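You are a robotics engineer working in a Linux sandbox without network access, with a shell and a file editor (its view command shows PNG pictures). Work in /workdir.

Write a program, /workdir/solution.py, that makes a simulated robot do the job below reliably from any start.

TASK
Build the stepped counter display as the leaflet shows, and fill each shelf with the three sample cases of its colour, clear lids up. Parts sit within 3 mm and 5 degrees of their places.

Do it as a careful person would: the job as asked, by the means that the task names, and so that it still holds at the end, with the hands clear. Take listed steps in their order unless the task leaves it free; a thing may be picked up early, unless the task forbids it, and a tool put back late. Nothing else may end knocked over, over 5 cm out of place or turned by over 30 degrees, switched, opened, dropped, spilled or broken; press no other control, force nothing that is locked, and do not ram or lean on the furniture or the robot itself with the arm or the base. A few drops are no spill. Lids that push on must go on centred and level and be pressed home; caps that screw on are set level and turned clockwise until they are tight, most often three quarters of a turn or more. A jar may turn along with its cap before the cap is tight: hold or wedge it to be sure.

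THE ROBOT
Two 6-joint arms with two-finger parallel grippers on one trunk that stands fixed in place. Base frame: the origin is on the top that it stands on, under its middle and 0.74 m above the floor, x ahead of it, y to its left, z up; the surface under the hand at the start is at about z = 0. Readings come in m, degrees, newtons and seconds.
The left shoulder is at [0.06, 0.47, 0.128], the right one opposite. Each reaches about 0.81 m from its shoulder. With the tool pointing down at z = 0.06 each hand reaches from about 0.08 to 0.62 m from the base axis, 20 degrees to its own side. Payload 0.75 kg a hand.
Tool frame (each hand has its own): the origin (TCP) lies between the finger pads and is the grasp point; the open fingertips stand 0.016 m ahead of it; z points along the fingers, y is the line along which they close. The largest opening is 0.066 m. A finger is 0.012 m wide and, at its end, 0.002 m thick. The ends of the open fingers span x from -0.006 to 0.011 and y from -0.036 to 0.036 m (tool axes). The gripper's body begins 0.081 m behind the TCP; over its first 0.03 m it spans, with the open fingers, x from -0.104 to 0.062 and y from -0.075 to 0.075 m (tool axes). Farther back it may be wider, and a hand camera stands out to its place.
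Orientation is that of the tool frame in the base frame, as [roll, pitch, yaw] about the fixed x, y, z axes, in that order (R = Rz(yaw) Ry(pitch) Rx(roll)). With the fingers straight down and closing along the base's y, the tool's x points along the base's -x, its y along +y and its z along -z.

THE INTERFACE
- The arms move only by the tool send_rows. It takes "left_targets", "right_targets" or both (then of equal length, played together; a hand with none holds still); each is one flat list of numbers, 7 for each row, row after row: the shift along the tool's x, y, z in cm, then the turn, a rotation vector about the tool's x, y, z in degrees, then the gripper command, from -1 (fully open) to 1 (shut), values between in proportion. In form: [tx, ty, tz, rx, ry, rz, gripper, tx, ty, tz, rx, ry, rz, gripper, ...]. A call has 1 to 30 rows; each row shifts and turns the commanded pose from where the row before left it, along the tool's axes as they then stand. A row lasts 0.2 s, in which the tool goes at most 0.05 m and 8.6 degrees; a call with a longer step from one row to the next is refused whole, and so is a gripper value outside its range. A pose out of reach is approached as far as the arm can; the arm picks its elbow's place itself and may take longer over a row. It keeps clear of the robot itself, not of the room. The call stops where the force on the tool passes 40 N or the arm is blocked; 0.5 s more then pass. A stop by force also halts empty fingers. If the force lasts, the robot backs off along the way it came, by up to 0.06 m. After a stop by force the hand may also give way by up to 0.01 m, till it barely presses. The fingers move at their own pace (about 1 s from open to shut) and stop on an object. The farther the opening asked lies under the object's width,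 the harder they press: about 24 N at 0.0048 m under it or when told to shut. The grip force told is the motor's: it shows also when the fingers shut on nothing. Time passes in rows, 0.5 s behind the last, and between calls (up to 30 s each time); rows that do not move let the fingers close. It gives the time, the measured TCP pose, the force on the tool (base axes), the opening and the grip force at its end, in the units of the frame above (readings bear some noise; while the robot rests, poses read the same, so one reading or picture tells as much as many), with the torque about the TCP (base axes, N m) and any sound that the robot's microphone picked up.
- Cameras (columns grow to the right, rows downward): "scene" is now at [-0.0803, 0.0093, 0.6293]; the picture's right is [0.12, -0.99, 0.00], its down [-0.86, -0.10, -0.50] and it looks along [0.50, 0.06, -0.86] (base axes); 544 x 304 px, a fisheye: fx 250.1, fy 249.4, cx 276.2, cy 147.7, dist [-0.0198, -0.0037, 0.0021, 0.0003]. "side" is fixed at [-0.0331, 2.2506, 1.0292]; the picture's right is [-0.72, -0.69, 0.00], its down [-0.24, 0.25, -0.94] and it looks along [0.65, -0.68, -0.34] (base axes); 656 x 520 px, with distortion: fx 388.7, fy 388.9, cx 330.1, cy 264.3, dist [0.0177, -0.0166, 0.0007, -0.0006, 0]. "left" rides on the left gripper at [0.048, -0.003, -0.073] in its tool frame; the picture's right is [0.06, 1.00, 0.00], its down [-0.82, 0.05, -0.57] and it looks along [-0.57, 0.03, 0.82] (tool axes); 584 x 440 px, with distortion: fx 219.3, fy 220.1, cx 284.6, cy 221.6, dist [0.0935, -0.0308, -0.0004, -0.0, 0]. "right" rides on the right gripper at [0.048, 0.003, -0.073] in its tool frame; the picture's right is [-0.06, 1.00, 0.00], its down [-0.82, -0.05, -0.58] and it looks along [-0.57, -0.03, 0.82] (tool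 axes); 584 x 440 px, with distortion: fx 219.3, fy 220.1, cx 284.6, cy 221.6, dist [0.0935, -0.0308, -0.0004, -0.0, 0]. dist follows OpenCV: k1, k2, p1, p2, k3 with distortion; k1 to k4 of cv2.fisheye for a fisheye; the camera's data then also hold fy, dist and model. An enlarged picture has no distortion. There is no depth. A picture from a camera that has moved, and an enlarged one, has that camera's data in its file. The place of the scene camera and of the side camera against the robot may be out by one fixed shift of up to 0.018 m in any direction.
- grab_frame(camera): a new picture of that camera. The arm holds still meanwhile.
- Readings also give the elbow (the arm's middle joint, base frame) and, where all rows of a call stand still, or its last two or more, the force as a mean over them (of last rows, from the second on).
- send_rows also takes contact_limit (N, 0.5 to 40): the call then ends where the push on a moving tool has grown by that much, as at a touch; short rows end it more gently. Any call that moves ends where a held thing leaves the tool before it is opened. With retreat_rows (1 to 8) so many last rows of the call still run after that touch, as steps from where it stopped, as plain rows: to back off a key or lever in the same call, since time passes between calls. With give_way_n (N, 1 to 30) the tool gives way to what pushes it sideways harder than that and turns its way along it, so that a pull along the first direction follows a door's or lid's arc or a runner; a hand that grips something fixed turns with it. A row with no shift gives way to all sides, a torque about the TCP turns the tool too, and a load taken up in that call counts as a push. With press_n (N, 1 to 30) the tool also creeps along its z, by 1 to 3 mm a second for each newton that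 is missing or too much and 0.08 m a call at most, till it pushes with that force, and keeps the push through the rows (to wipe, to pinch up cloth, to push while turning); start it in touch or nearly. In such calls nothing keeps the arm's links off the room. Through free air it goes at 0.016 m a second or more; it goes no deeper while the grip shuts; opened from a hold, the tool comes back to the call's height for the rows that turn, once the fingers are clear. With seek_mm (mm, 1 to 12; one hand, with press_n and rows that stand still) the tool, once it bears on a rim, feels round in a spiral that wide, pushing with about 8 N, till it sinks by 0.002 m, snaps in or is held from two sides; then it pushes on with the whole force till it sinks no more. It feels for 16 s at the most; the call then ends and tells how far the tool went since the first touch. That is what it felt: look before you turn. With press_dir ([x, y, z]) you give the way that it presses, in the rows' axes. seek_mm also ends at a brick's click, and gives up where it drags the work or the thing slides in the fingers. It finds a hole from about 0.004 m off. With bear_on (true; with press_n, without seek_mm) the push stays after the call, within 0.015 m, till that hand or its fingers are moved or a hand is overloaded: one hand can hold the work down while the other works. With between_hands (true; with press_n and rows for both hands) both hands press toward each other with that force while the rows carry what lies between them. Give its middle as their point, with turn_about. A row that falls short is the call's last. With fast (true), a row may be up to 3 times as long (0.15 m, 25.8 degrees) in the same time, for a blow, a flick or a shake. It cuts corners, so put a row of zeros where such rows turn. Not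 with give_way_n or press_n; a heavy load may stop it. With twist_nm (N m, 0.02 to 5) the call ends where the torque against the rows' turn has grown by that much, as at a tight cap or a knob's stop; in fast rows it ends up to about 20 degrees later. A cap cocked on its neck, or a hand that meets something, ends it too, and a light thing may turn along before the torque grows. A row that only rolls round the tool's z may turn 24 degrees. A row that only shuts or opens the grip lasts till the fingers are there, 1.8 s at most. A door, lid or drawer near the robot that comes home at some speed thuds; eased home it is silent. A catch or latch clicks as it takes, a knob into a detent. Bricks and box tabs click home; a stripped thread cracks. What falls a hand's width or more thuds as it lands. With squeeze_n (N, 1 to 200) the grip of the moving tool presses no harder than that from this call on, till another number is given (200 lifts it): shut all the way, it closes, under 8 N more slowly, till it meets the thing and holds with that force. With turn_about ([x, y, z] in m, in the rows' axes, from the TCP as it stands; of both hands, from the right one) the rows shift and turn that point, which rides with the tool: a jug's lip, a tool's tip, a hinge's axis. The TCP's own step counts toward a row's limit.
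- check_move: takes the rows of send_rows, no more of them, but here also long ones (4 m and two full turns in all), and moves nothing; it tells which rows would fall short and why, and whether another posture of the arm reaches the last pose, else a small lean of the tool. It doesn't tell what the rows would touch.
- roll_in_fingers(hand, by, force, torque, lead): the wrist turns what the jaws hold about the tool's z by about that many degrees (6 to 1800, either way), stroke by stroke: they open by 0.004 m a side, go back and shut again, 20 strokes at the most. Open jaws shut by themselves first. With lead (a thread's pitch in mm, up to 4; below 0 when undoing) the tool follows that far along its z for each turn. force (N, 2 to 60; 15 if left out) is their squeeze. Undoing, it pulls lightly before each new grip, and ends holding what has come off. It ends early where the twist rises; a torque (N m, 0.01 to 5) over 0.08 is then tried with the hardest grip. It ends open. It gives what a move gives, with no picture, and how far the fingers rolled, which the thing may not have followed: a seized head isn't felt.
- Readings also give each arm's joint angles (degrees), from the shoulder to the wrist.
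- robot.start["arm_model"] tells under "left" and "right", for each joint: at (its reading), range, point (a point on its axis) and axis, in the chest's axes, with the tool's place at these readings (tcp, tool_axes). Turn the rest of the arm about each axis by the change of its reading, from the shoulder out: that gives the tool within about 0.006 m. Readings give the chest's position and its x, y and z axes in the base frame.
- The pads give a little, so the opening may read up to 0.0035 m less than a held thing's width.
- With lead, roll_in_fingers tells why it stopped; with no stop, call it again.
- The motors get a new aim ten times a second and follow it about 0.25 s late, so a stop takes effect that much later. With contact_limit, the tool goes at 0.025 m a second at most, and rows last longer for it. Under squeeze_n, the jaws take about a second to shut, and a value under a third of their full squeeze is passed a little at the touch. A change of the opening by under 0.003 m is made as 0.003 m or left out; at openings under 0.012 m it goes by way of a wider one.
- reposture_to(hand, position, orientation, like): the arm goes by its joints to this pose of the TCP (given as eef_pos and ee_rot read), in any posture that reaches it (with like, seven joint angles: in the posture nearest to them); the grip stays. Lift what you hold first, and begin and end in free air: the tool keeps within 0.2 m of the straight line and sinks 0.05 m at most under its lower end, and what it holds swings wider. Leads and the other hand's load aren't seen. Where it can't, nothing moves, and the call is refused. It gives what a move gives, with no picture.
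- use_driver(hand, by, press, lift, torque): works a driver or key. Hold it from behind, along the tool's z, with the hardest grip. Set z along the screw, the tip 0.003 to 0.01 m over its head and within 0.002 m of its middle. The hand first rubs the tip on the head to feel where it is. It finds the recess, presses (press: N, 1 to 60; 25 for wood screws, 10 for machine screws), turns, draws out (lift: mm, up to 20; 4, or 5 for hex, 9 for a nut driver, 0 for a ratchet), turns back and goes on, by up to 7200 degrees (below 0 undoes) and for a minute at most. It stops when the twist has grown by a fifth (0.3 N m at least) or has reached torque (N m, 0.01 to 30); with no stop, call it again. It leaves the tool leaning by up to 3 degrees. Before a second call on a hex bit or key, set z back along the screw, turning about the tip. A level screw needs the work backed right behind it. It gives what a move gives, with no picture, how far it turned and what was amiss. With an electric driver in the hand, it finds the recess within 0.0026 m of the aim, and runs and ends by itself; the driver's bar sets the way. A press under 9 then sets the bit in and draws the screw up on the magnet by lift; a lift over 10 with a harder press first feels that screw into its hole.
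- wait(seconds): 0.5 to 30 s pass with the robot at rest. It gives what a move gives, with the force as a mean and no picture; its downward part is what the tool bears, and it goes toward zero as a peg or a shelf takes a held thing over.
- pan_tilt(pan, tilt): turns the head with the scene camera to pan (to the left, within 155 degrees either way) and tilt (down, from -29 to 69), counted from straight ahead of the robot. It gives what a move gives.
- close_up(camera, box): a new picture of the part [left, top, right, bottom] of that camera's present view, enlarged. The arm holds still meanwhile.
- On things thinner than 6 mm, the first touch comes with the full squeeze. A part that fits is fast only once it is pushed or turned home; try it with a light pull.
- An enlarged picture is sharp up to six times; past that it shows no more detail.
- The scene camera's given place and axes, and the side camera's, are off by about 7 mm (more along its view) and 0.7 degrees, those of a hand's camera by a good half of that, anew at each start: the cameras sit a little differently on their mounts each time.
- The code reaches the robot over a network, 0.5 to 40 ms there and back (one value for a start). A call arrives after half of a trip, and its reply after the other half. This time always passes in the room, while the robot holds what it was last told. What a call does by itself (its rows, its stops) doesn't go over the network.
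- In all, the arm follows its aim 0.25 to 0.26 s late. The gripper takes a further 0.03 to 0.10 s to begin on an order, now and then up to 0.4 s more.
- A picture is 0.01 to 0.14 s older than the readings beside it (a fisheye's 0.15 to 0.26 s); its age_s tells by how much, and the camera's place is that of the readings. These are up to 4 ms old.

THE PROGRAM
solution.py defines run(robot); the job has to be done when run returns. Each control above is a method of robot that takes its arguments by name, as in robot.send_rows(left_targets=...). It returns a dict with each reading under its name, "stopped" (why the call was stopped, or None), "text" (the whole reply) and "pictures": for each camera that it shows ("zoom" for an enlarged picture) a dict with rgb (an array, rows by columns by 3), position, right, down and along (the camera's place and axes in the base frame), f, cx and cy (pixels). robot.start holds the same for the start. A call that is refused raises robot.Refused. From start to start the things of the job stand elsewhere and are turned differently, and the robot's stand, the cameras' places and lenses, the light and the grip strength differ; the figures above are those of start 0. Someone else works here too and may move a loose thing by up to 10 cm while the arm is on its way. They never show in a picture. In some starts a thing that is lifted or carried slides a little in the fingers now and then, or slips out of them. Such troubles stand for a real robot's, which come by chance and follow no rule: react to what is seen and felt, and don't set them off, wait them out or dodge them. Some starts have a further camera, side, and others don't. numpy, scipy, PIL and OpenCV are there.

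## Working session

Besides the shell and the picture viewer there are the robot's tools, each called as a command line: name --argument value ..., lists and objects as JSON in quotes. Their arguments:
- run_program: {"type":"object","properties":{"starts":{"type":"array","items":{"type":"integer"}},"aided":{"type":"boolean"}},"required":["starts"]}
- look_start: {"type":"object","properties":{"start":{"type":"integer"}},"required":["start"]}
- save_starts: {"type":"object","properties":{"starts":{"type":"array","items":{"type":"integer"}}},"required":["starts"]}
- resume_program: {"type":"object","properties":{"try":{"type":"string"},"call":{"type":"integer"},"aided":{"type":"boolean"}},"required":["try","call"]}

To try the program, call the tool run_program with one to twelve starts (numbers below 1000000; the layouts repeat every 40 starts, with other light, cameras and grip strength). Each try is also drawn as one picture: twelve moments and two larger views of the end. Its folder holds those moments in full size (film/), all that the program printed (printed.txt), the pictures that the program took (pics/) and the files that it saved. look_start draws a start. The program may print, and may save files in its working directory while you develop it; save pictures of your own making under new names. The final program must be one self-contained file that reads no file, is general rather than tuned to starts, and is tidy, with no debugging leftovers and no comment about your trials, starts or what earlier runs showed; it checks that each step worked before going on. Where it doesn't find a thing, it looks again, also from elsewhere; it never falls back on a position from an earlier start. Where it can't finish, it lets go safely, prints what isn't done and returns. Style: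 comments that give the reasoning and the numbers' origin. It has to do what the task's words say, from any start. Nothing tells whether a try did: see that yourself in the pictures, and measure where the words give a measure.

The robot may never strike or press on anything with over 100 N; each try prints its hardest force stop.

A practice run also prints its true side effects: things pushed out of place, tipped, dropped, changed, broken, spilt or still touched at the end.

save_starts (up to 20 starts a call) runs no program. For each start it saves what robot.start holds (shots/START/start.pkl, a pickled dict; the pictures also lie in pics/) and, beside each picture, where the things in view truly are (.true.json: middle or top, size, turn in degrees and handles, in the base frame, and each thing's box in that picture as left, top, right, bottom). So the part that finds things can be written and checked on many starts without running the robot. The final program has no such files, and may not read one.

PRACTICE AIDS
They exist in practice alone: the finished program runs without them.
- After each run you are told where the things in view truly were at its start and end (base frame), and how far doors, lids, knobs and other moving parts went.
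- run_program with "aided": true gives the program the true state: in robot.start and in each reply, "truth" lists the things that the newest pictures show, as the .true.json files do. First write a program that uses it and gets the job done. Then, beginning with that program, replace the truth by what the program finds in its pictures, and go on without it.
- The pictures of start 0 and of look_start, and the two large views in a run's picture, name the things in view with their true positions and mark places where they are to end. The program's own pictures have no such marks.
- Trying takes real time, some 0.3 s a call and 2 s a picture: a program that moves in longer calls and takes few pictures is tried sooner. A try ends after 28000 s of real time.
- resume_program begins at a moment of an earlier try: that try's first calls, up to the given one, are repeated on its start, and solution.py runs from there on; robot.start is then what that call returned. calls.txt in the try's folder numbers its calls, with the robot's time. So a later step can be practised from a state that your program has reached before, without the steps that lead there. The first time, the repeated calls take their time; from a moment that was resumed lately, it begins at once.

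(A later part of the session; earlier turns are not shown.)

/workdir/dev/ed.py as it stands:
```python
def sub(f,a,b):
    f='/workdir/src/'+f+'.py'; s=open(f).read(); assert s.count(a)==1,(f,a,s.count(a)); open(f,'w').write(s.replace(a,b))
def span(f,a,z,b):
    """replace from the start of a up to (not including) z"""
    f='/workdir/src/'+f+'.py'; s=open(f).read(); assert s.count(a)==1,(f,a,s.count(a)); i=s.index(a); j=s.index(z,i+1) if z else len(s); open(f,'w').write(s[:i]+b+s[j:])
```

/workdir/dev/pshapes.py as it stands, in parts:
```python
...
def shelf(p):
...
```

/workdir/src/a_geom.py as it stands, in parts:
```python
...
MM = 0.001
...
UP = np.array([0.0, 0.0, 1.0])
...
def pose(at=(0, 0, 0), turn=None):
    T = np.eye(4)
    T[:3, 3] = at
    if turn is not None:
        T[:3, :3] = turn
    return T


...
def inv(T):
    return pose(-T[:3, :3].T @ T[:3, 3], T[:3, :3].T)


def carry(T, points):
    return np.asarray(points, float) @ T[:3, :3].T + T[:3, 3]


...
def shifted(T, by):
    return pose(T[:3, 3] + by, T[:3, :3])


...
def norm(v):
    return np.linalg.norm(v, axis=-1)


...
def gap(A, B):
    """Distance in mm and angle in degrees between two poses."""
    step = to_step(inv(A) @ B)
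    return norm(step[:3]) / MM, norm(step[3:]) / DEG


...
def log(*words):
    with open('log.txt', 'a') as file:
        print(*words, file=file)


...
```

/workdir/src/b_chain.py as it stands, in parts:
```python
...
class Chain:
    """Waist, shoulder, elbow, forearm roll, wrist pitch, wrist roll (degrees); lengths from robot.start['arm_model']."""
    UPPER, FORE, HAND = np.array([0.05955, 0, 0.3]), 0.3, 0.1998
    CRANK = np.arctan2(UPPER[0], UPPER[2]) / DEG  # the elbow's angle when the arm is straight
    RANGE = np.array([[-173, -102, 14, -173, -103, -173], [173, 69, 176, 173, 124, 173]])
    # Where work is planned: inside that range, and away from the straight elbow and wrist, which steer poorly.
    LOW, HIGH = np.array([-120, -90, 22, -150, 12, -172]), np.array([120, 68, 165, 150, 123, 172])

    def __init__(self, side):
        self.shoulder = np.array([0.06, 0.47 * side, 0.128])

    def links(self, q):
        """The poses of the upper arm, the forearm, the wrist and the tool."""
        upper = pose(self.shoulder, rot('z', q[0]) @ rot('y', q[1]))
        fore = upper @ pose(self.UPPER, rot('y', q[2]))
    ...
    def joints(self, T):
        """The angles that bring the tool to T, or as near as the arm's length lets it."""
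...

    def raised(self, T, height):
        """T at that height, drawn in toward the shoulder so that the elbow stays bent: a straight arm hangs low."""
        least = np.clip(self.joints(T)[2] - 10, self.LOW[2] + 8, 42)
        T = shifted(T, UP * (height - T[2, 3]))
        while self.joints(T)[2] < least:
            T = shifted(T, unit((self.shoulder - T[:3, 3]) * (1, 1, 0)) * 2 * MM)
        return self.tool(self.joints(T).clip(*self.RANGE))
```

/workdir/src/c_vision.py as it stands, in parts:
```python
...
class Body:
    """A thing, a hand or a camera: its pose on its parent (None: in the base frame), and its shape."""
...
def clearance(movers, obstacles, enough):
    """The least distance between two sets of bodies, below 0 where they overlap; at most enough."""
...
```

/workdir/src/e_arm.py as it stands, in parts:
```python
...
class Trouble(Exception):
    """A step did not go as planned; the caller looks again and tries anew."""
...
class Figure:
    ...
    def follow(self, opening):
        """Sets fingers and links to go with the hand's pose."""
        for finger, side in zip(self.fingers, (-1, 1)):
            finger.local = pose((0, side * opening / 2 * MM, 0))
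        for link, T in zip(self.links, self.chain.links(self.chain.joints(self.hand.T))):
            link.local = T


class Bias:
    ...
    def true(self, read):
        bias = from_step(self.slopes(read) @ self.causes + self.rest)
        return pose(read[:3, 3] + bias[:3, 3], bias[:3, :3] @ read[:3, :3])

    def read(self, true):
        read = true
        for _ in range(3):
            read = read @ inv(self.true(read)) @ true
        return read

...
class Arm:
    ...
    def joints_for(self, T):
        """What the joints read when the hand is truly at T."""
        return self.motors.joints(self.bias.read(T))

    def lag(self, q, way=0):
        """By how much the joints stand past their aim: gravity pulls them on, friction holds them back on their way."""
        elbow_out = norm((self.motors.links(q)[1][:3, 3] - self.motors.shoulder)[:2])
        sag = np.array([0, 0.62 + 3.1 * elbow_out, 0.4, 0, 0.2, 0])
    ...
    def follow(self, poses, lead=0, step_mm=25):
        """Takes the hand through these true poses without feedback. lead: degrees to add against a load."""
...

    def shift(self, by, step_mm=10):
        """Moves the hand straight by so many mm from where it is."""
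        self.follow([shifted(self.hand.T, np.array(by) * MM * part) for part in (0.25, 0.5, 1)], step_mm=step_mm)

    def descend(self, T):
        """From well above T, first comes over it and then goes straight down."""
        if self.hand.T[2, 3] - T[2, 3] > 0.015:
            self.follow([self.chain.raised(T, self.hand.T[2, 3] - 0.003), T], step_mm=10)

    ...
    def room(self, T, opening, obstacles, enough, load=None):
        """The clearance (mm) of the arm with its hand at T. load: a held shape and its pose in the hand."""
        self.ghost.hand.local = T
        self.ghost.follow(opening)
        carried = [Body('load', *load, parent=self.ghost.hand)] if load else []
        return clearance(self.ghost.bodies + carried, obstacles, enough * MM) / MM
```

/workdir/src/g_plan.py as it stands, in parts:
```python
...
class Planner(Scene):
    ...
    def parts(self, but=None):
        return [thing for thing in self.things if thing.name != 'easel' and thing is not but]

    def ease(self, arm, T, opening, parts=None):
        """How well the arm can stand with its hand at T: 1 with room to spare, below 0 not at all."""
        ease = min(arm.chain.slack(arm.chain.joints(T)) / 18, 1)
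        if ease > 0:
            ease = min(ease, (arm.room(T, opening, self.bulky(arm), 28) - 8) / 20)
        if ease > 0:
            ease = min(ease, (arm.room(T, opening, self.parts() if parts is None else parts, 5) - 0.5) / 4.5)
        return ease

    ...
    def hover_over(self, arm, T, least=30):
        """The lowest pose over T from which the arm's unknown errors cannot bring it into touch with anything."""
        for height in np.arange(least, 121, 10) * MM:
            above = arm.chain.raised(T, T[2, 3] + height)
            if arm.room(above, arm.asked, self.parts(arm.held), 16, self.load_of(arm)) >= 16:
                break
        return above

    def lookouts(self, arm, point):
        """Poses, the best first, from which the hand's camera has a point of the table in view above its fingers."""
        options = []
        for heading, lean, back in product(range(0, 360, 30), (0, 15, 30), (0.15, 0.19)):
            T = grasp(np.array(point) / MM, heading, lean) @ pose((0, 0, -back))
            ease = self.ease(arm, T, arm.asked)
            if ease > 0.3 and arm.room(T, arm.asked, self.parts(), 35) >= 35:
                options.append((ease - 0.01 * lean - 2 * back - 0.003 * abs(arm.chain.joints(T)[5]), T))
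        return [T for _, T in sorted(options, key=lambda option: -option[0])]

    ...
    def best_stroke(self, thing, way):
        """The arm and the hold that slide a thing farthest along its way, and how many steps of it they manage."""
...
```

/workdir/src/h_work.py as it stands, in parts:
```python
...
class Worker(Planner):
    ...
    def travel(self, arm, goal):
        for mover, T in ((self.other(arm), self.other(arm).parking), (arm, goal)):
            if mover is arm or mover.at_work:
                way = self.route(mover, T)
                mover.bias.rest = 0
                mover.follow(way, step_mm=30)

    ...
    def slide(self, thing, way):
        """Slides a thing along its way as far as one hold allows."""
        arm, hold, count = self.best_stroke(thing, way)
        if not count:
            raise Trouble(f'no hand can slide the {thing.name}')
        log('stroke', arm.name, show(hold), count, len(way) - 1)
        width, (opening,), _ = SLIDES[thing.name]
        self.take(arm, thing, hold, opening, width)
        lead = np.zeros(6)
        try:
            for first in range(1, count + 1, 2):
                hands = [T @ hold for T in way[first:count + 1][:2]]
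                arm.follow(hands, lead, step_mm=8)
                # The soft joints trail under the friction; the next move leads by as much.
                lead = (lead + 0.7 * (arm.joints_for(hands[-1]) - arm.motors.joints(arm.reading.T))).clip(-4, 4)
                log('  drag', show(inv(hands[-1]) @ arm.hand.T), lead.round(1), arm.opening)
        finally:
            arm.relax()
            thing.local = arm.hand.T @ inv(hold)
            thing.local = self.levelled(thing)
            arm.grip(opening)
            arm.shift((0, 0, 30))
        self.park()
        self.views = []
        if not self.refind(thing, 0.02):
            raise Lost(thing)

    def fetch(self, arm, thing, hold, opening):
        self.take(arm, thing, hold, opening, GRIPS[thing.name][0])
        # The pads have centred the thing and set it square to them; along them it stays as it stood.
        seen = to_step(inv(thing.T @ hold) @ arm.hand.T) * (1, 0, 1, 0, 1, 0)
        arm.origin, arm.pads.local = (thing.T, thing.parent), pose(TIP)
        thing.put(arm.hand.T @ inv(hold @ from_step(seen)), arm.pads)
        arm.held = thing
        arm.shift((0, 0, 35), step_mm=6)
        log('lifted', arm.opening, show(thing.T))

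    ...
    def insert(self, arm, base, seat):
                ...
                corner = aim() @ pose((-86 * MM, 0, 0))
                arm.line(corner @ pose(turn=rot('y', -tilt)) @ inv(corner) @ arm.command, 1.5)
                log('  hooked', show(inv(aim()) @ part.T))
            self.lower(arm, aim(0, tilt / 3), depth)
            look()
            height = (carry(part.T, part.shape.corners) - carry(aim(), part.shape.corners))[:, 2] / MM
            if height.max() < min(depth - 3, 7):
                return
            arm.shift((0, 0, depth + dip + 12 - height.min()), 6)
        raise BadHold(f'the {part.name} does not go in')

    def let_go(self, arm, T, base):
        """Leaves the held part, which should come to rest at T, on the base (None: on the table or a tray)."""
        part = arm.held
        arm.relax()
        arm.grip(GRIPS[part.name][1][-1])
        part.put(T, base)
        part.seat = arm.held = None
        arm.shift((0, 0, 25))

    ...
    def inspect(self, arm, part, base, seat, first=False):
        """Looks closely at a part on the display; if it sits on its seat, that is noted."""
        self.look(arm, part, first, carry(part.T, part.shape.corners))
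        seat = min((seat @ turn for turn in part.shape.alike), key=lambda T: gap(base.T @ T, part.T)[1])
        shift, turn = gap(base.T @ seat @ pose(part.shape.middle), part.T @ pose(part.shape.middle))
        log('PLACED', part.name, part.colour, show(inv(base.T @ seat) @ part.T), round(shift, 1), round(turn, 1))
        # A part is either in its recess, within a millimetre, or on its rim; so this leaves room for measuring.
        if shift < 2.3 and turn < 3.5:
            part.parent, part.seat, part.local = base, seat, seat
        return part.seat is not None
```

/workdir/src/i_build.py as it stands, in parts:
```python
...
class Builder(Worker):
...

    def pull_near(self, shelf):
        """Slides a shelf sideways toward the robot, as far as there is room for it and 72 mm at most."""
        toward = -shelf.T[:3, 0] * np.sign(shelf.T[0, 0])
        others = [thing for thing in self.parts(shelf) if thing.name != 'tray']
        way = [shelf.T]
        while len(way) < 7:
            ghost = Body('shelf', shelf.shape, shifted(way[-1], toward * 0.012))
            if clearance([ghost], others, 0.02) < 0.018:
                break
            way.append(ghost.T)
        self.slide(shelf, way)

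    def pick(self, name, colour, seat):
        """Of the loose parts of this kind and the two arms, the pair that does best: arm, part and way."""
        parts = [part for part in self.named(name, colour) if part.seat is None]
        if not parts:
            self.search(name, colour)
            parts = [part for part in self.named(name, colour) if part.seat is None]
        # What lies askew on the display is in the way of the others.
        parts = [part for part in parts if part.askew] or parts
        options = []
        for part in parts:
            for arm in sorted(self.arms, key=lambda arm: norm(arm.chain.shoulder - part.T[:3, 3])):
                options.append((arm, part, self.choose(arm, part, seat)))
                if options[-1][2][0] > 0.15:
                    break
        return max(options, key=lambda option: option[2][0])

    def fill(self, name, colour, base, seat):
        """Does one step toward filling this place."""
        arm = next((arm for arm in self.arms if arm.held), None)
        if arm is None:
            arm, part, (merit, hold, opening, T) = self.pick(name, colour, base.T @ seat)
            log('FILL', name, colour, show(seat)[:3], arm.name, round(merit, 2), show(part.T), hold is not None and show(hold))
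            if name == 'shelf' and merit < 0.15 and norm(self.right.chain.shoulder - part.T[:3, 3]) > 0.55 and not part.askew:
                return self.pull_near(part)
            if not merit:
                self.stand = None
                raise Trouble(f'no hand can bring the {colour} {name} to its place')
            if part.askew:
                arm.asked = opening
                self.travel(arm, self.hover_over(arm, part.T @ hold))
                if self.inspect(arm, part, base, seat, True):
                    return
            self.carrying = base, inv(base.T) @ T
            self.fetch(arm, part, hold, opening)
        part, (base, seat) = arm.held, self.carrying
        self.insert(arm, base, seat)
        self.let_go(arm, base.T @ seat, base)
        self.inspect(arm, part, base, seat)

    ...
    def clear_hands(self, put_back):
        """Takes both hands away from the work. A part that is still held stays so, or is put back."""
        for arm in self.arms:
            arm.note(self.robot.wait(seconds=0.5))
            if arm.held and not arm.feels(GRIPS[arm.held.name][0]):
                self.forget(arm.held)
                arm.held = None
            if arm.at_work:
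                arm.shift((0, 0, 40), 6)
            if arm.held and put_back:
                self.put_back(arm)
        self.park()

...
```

View /workdir/dev/v/t.png

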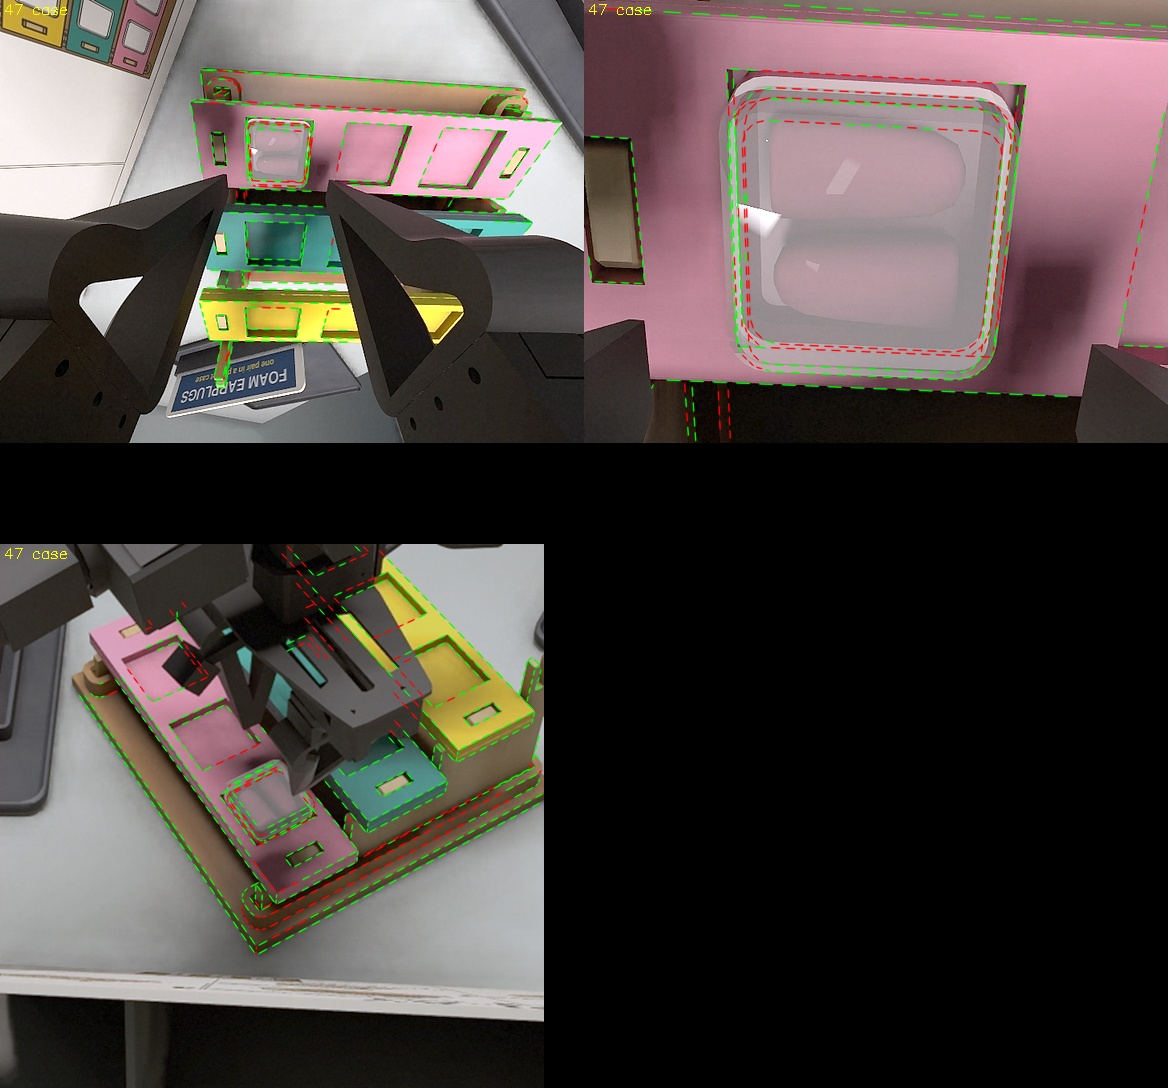

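```bash
cd /workdir/dev; cat > /tmp/e5.py <<'E'
from ed import *
span('h_work',"        shift, turn = gap(base.T @ seat @ pose(part.shape.middle)","        return part.seat is not None","""        miss = (carry(inv(base.T @ seat) @ part.T, part.shape.middle) - part.shape.middle) / MM
        turn = gap(base.T @ seat, part.T)[1]
        log('PLACED', part.name, part.colour, miss.round(1), round(turn, 1))
        # A part is either in its recess, with a millimetre's play, or on the rim, 6 mm or more higher. It cannot be
        # lower than its seat; a fit that says so has slipped.
        part.put(shifted(part.T, UP * max(-miss[2], 0) * MM), base)
        if norm(miss[:2]) < 3.5 and miss[2] < 2.3 and turn < 3.5:
            part.seat = part.local = seat
""")
sub('b_chain',"np.array([-120, -90, 22, -150, 12, -172])","np.array([-120, -90, 25, -150, 12, -172])")
sub('b_chain',"least = np.clip(self.joints(T)[2] - 10, self.LOW[2] + 8, 42)","least = np.clip(self.joints(T)[2] - 8, self.LOW[2] + 8, 42)")
sub('e_arm',"""        return self.motors.joints(self.bias.read(T))
""","""        return self.motors.joints(self.bias.read(T))

    def slack(self, T):
        return self.motors.slack(self.motors.joints(T @ inv(self.bias.true(T)) @ T))
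""")
sub('e_arm',"""    def descend(self, T):""","""    def rise(self, by):
        \"\"\"Lifts the hand by so many mm.\"\"\"
        self.follow([self.chain.raised(self.hand.T, self.hand.T[2, 3] + by * MM * part, part) for part in (0.25, 0.5, 1)], step_mm=8)

    def descend(self, T):""")
span('e_arm',"    def shift(self, by","    def rise(","")
sub('b_chain',"def raised(self, T, height):","def raised(self, T, height, part=1):")
sub('b_chain',"""        T = shifted(T, UP * (height - T[2, 3]))
        while""","""        least += (1 - part) ** 0.5 * (min(self.joints(T)[2], least + 8) - least - 8)  # on the first part of a rise, less so
        T = shifted(T, UP * (height - T[2, 3]))
        while""")
sub('g_plan',"ease = min(arm.chain.slack(arm.chain.joints(T)) / 18, 1)\n","ease = min(arm.slack(T) / 18, 1) if arm.chain.slack(arm.chain.joints(T)) > -6 else -1\n")
sub('h_work',"arm.shift((0, 0, 30))","arm.rise(30)")
sub('h_work',"arm.shift((0, 0, 35), step_mm=6)","arm.rise(35)")
sub('h_work',"arm.shift((0, 0, depth + dip + 12 - height.min()), 6)","arm.rise(depth + dip + 12 - height.min())")
sub('h_work',"arm.shift((0, 0, 25))","arm.rise(25)")
sub('i_build',"arm.shift((0, 0, 40), 6)","arm.rise(40)")
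E
PYTHONPATH=. python3 /tmp/e5.py; grep -n "arm.shift\|\.shift(" ../src/*.py; sed -n '/def raised/,$p' ../src/b_chain.py
```

```text
    def raised(self, T, height, part=1):
        """T at that height, drawn in toward the shoulder so that the elbow stays bent: a straight arm hangs low."""
        least = np.clip(self.joints(T)[2] - 8, self.LOW[2] + 8, 42)
        least += (1 - part) ** 0.5 * (min(self.joints(T)[2], least + 8) - least - 8)  # on the first part of a rise, less so
        T = shifted(T, UP * (height - T[2, 3]))
        while self.joints(T)[2] < least:
            T = shifted(T, unit((self.shoulder - T[:3, 3]) * (1, 1, 0)) * 2 * MM)
        return self.tool(self.joints(T).clip(*self.RANGE))
```

```bash
cd /workdir/dev; cat > /tmp/e6.py <<'E'
from ed import *
sub('b_chain',"def raised(self, T, height, part=1):","def raised(self, T, height):")
span('b_chain',"        least += (1 - part)","        T = shifted(T, UP * (height","")
span('e_arm',"    def rise(self, by):","    def descend(",'''    def rise(self, by):
        """Lifts the hand by so many mm, at first straight up."""
        T = self.hand.T
        self.follow([shifted(T, UP * 0.4 * by * MM), self.chain.raised(T, T[2, 3] + by * MM)], step_mm=7)

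''')
sub('i_build',"""            if name == 'shelf' and merit < 0.15 and norm(self.right.chain.shoulder - part.T[:3, 3]) > 0.55 and not part.askew:
                return self.pull_near(part)
            if not merit:
                self.stand = None
                raise Trouble(f'no hand can bring the {colour} {name} to its place')
            if part.askew:
                arm.asked = opening
                self.travel(arm, self.hover_over(arm, part.T @ hold))
                if self.inspect(arm, part, base, seat, True):
                    return
""","""            # The far shelf is at the end of the arm's reach, where it steers poorly.
            if name == 'shelf' and not part.askew and (not merit or arm.chain.joints(part.T @ hold)[2] < 38):
                if self.pull_near(part):
                    return
            if part.askew and self.second_look(arm, part, base, seat):
                return
            if not merit:
                self.stand = None
                raise Trouble(f'no hand can bring the {colour} {name} to its place')
""")
span('i_build',"    def pull_near(self, shelf):","    def pick(",'''    def pull_near(self, shelf):
        """Slides a far shelf sideways toward the robot, by 72 mm at most; tells whether there was room and reach for it."""
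        toward = -shelf.T[:3, 0] * np.sign(shelf.T[0, 0])
        others = [thing for thing in self.parts(shelf) if thing.name != 'tray']
        way = [shelf.T]
        while len(way) < 7 and norm(self.right.chain.shoulder - way[-1][:3, 3]) > 0.53:
            ghost = Body('shelf', shelf.shape, shifted(way[-1], toward * 0.012))
            if clearance([ghost], others, 0.02) < 0.018:
                break
            way.append(ghost.T)
        if self.best_stroke(shelf, way)[2] < 2:
            return False
        self.slide(shelf, way)
        return True

    def second_look(self, part, base, seat):
        """Inspects a doubted part once more, from another side; tells whether it sits on its seat after all."""
        arm = self.right if part.name in ('shelf', 'header') else self.left
        lookouts = self.lookouts(arm, part.T[:3, 3], (0.07, 0.1)) or self.lookouts(arm, part.T[:3, 3])
        if lookouts:
            self.travel(arm, lookouts[3 * self.troubles % len(lookouts)])
            return self.inspect(arm, part, base, seat, True)

''')
sub('i_build',"self.second_look(arm, part, base, seat)","self.second_look(part, base, seat)")
sub('g_plan',"def lookouts(self, arm, point):","def lookouts(self, arm, point, distances=(0.15, 0.19)):")
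sub('g_plan',"(0, 15, 30), (0.15, 0.19)):","(0, 15, 30), distances):")
sub('g_plan',"arm.room(T, arm.asked, self.parts(), 35) >= 35","arm.room(T, arm.asked, self.parts(), back / 4 / MM) > back / 5 / MM")
E
PYTHONPATH=. python3 /tmp/e6.py; sed -n '/def fill/,/def search/p' ../src/i_build.py
```

```text
    def fill(self, name, colour, base, seat):
        """Does one step toward filling this place."""
        arm = next((arm for arm in self.arms if arm.held), None)
        if arm is None:
            arm, part, (merit, hold, opening, T) = self.pick(name, colour, base.T @ seat)
            log('FILL', name, colour, show(seat)[:3], arm.name, round(merit, 2), show(part.T), hold is not None and show(hold))
            # The far shelf is at the end of the arm's reach, where it steers poorly.
            if name == 'shelf' and not part.askew and (not merit or arm.chain.joints(part.T @ hold)[2] < 38):
                if self.pull_near(part):
                    return
            if part.askew and self.second_look(part, base, seat):
                return
            if not merit:
                self.stand = None
                raise Trouble(f'no hand can bring the {colour} {name} to its place')
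            self.carrying = base, inv(base.T) @ T
            self.fetch(arm, part, hold, opening)
        part, (base, seat) = arm.held, self.carrying
        self.insert(arm, base, seat)
        self.let_go(arm, base.T @ seat, base)
        self.inspect(arm, part, base, seat)

    def search(self, name, colour):
```

```bash
cd /workdir; ls; wc -l src/*.py; cat solution.py; cat dev/whole.py; ls runs | tail -5
```

```text
dev
pics
runs
shots
solution.py
src
start0
    96 src/a_geom.py
    73 src/b_chain.py
   501 src/c_vision.py
   178 src/d_shapes.py
   254 src/e_arm.py
   301 src/f_scene.py
   205 src/g_plan.py
   268 src/h_work.py
   236 src/i_build.py
  2112 total
import sys; sys.path.insert(0,'/workdir/dev')
from harness import *
import i_build
watch(i_build.Builder)
@guarded
def run(robot): i_build.run(Proxy(robot))
import sys; sys.path.insert(0,'/workdir/dev')
from harness import *
import i_build
watch(i_build.Builder)
@guarded
def run(robot): i_build.run(Proxy(robot))
044_start11
044_start12
044_start4
044_start6
044_start8
```

```bash
cd /workdir; cat src/a_geom.py src/b_chain.py
```

```text
from functools import cached_property
from itertools import combinations, product

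import cv2
import numpy as np
from scipy.linalg import block_diag
from scipy.ndimage import gaussian_filter1d
from scipy.spatial import ConvexHull
from scipy.spatial.transform import Rotation

MM = 0.001
DEG = np.pi / 180
UP = np.array([0.0, 0.0, 1.0])


# ------------------------------------------------------------------ poses (4 x 4 matrices, metres)

def pose(at=(0, 0, 0), turn=None):
    T = np.eye(4)
    T[:3, 3] = at
    if turn is not None:
        T[:3, :3] = turn
    return T


def rot(axis, degrees):
    c, s = np.cos(degrees * DEG), np.sin(degrees * DEG)
    return np.array({'x': [[1, 0, 0], [0, c, -s], [0, s, c]],
                     'y': [[c, 0, s], [0, 1, 0], [-s, 0, c]],
                     'z': [[c, -s, 0], [s, c, 0], [0, 0, 1]]}[axis], float)


def flat(x, y, z, yaw):
    """The pose of a thing that stands level."""
    return pose((x, y, z), rot('z', yaw))


def inv(T):
    return pose(-T[:3, :3].T @ T[:3, 3], T[:3, :3].T)


def carry(T, points):
    return np.asarray(points, float) @ T[:3, :3].T + T[:3, 3]


def from_step(step):
    return pose(step[:3], Rotation.from_rotvec(step[3:]).as_matrix())


def to_step(T):
    return np.r_[T[:3, 3], Rotation.from_matrix(T[:3, :3]).as_rotvec()]


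def shifted(T, by):
    return pose(T[:3, 3] + by, T[:3, :3])


def yaw_of(T):
    return np.arctan2(T[1, 0], T[0, 0]) / DEG


def tilt_of(T):
    return np.arccos(np.clip(T[2, 2], -1, 1)) / DEG


def wrap(degrees, period=360):
    return (degrees + period / 2) % period - period / 2


def norm(v):
    return np.linalg.norm(v, axis=-1)


def unit(v):
    v = np.asarray(v, float)
    return v / np.maximum(norm(v), 1e-12)[..., None]


def gap(A, B):
    """Distance in mm and angle in degrees between two poses."""
    step = to_step(inv(A) @ B)
    return norm(step[:3]) / MM, norm(step[3:]) / DEG


def spread(xyz_mm, turn_degrees):
    """Standard deviations of a pose along and about its own axes."""
    return np.r_[np.broadcast_to(xyz_mm, 3) * MM, np.broadcast_to(turn_degrees, 3) * DEG] + 1e-7


def log(*words):
    with open('log.txt', 'a') as file:
        print(*words, file=file)


def show(T):
    return (to_step(T) / [MM, MM, MM, DEG, DEG, DEG]).round(1).tolist()
from a_geom import *


# ------------------------------------------------------------------ an arm's joints

DOWN = rot('y', 180)  # the tool's axes with the fingers straight down
TIP = np.array([4.5, 0, 16]) * MM  # middle of the fingertips in the tool frame


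def grasp(tip, heading, lean):
    """The tool's pose with its fingertips at tip (mm), leaning toward the heading and closing across it.

    With a positive lean the hand's camera hangs under the fingers, with a negative one it stands above them.
    """
    turn = rot('z', heading) @ rot('y', -lean) @ DOWN
    return pose(np.array(tip) * MM - turn @ TIP, turn)


class Chain:
    """Waist, shoulder, elbow, forearm roll, wrist pitch, wrist roll (degrees); lengths from robot.start['arm_model']."""
    UPPER, FORE, HAND = np.array([0.05955, 0, 0.3]), 0.3, 0.1998
    CRANK = np.arctan2(UPPER[0], UPPER[2]) / DEG  # the elbow's angle when the arm is straight
    RANGE = np.array([[-173, -102, 14, -173, -103, -173], [173, 69, 176, 173, 124, 173]])
    # Where work is planned: inside that range, and away from the straight elbow and wrist, which steer poorly.
    LOW, HIGH = np.array([-120, -90, 25, -150, 12, -172]), np.array([120, 68, 165, 150, 123, 172])

    def __init__(self, side):
        self.shoulder = np.array([0.06, 0.47 * side, 0.128])

    def links(self, q):
        """The poses of the upper arm, the forearm, the wrist and the tool."""
        upper = pose(self.shoulder, rot('z', q[0]) @ rot('y', q[1]))
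        fore = upper @ pose(self.UPPER, rot('y', q[2]))
        wrist = fore @ pose((0, 0, self.FORE), rot('z', q[3]) @ rot('y', q[4]))
        return upper, fore, wrist, wrist @ pose((0, 0, self.HAND), rot('z', q[5]))

    def tool(self, q):
        return self.links(q)[3]

    def joints(self, T):
        """The angles that bring the tool to T, or as near as the arm's length lets it."""
        wrist = T[:3, 3] - T[:3, 2] * self.HAND - self.shoulder
        upper = norm(self.UPPER)
        cosine = np.clip((wrist @ wrist - upper ** 2 - self.FORE ** 2) / (2 * upper * self.FORE), -1, 1)
        bend = np.arccos(cosine)
        slope = np.arctan2(norm(wrist[:2]), wrist[2]) - np.arctan2(self.FORE * np.sin(bend), upper + self.FORE * cosine)
        waist = np.arctan2(wrist[1], wrist[0])
        M = (rot('z', waist / DEG) @ rot('y', (slope + bend) / DEG)).T @ T[:3, :3]
        return np.array([waist, slope - self.CRANK * DEG, bend + self.CRANK * DEG, np.arctan2(M[1, 2], M[0, 2]),
                         np.arccos(np.clip(M[2, 2], -1, 1)), np.arctan2(M[2, 1], -M[2, 0])]) / DEG

    def slack(self, q):
        """How many degrees the nearest joint has left."""
        return min((q - self.LOW).min(), (self.HIGH - q).min())

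    def between(self, start, end, step_mm, step_degrees):
        """Postures from start to end, so close that the tool makes no larger steps than these."""
        count = 1
        while True:
            postures = np.linspace(start, end, count + 1)
            poses = [self.tool(q) for q in postures]
            worst = max(max(np.divide(gap(a, b), (step_mm, step_degrees))) for a, b in zip(poses, poses[1:]))
            if worst <= 1:
                return list(postures[1:])
            count = int(count * worst) + 1

    def raised(self, T, height):
        """T at that height, drawn in toward the shoulder so that the elbow stays bent: a straight arm hangs low."""
        least = np.clip(self.joints(T)[2] - 8, self.LOW[2] + 8, 42)
        T = shifted(T, UP * (height - T[2, 3]))
        while self.joints(T)[2] < least:
            T = shifted(T, unit((self.shoulder - T[:3, 3]) * (1, 1, 0)) * 2 * MM)
        return self.tool(self.joints(T).clip(*self.RANGE))
```

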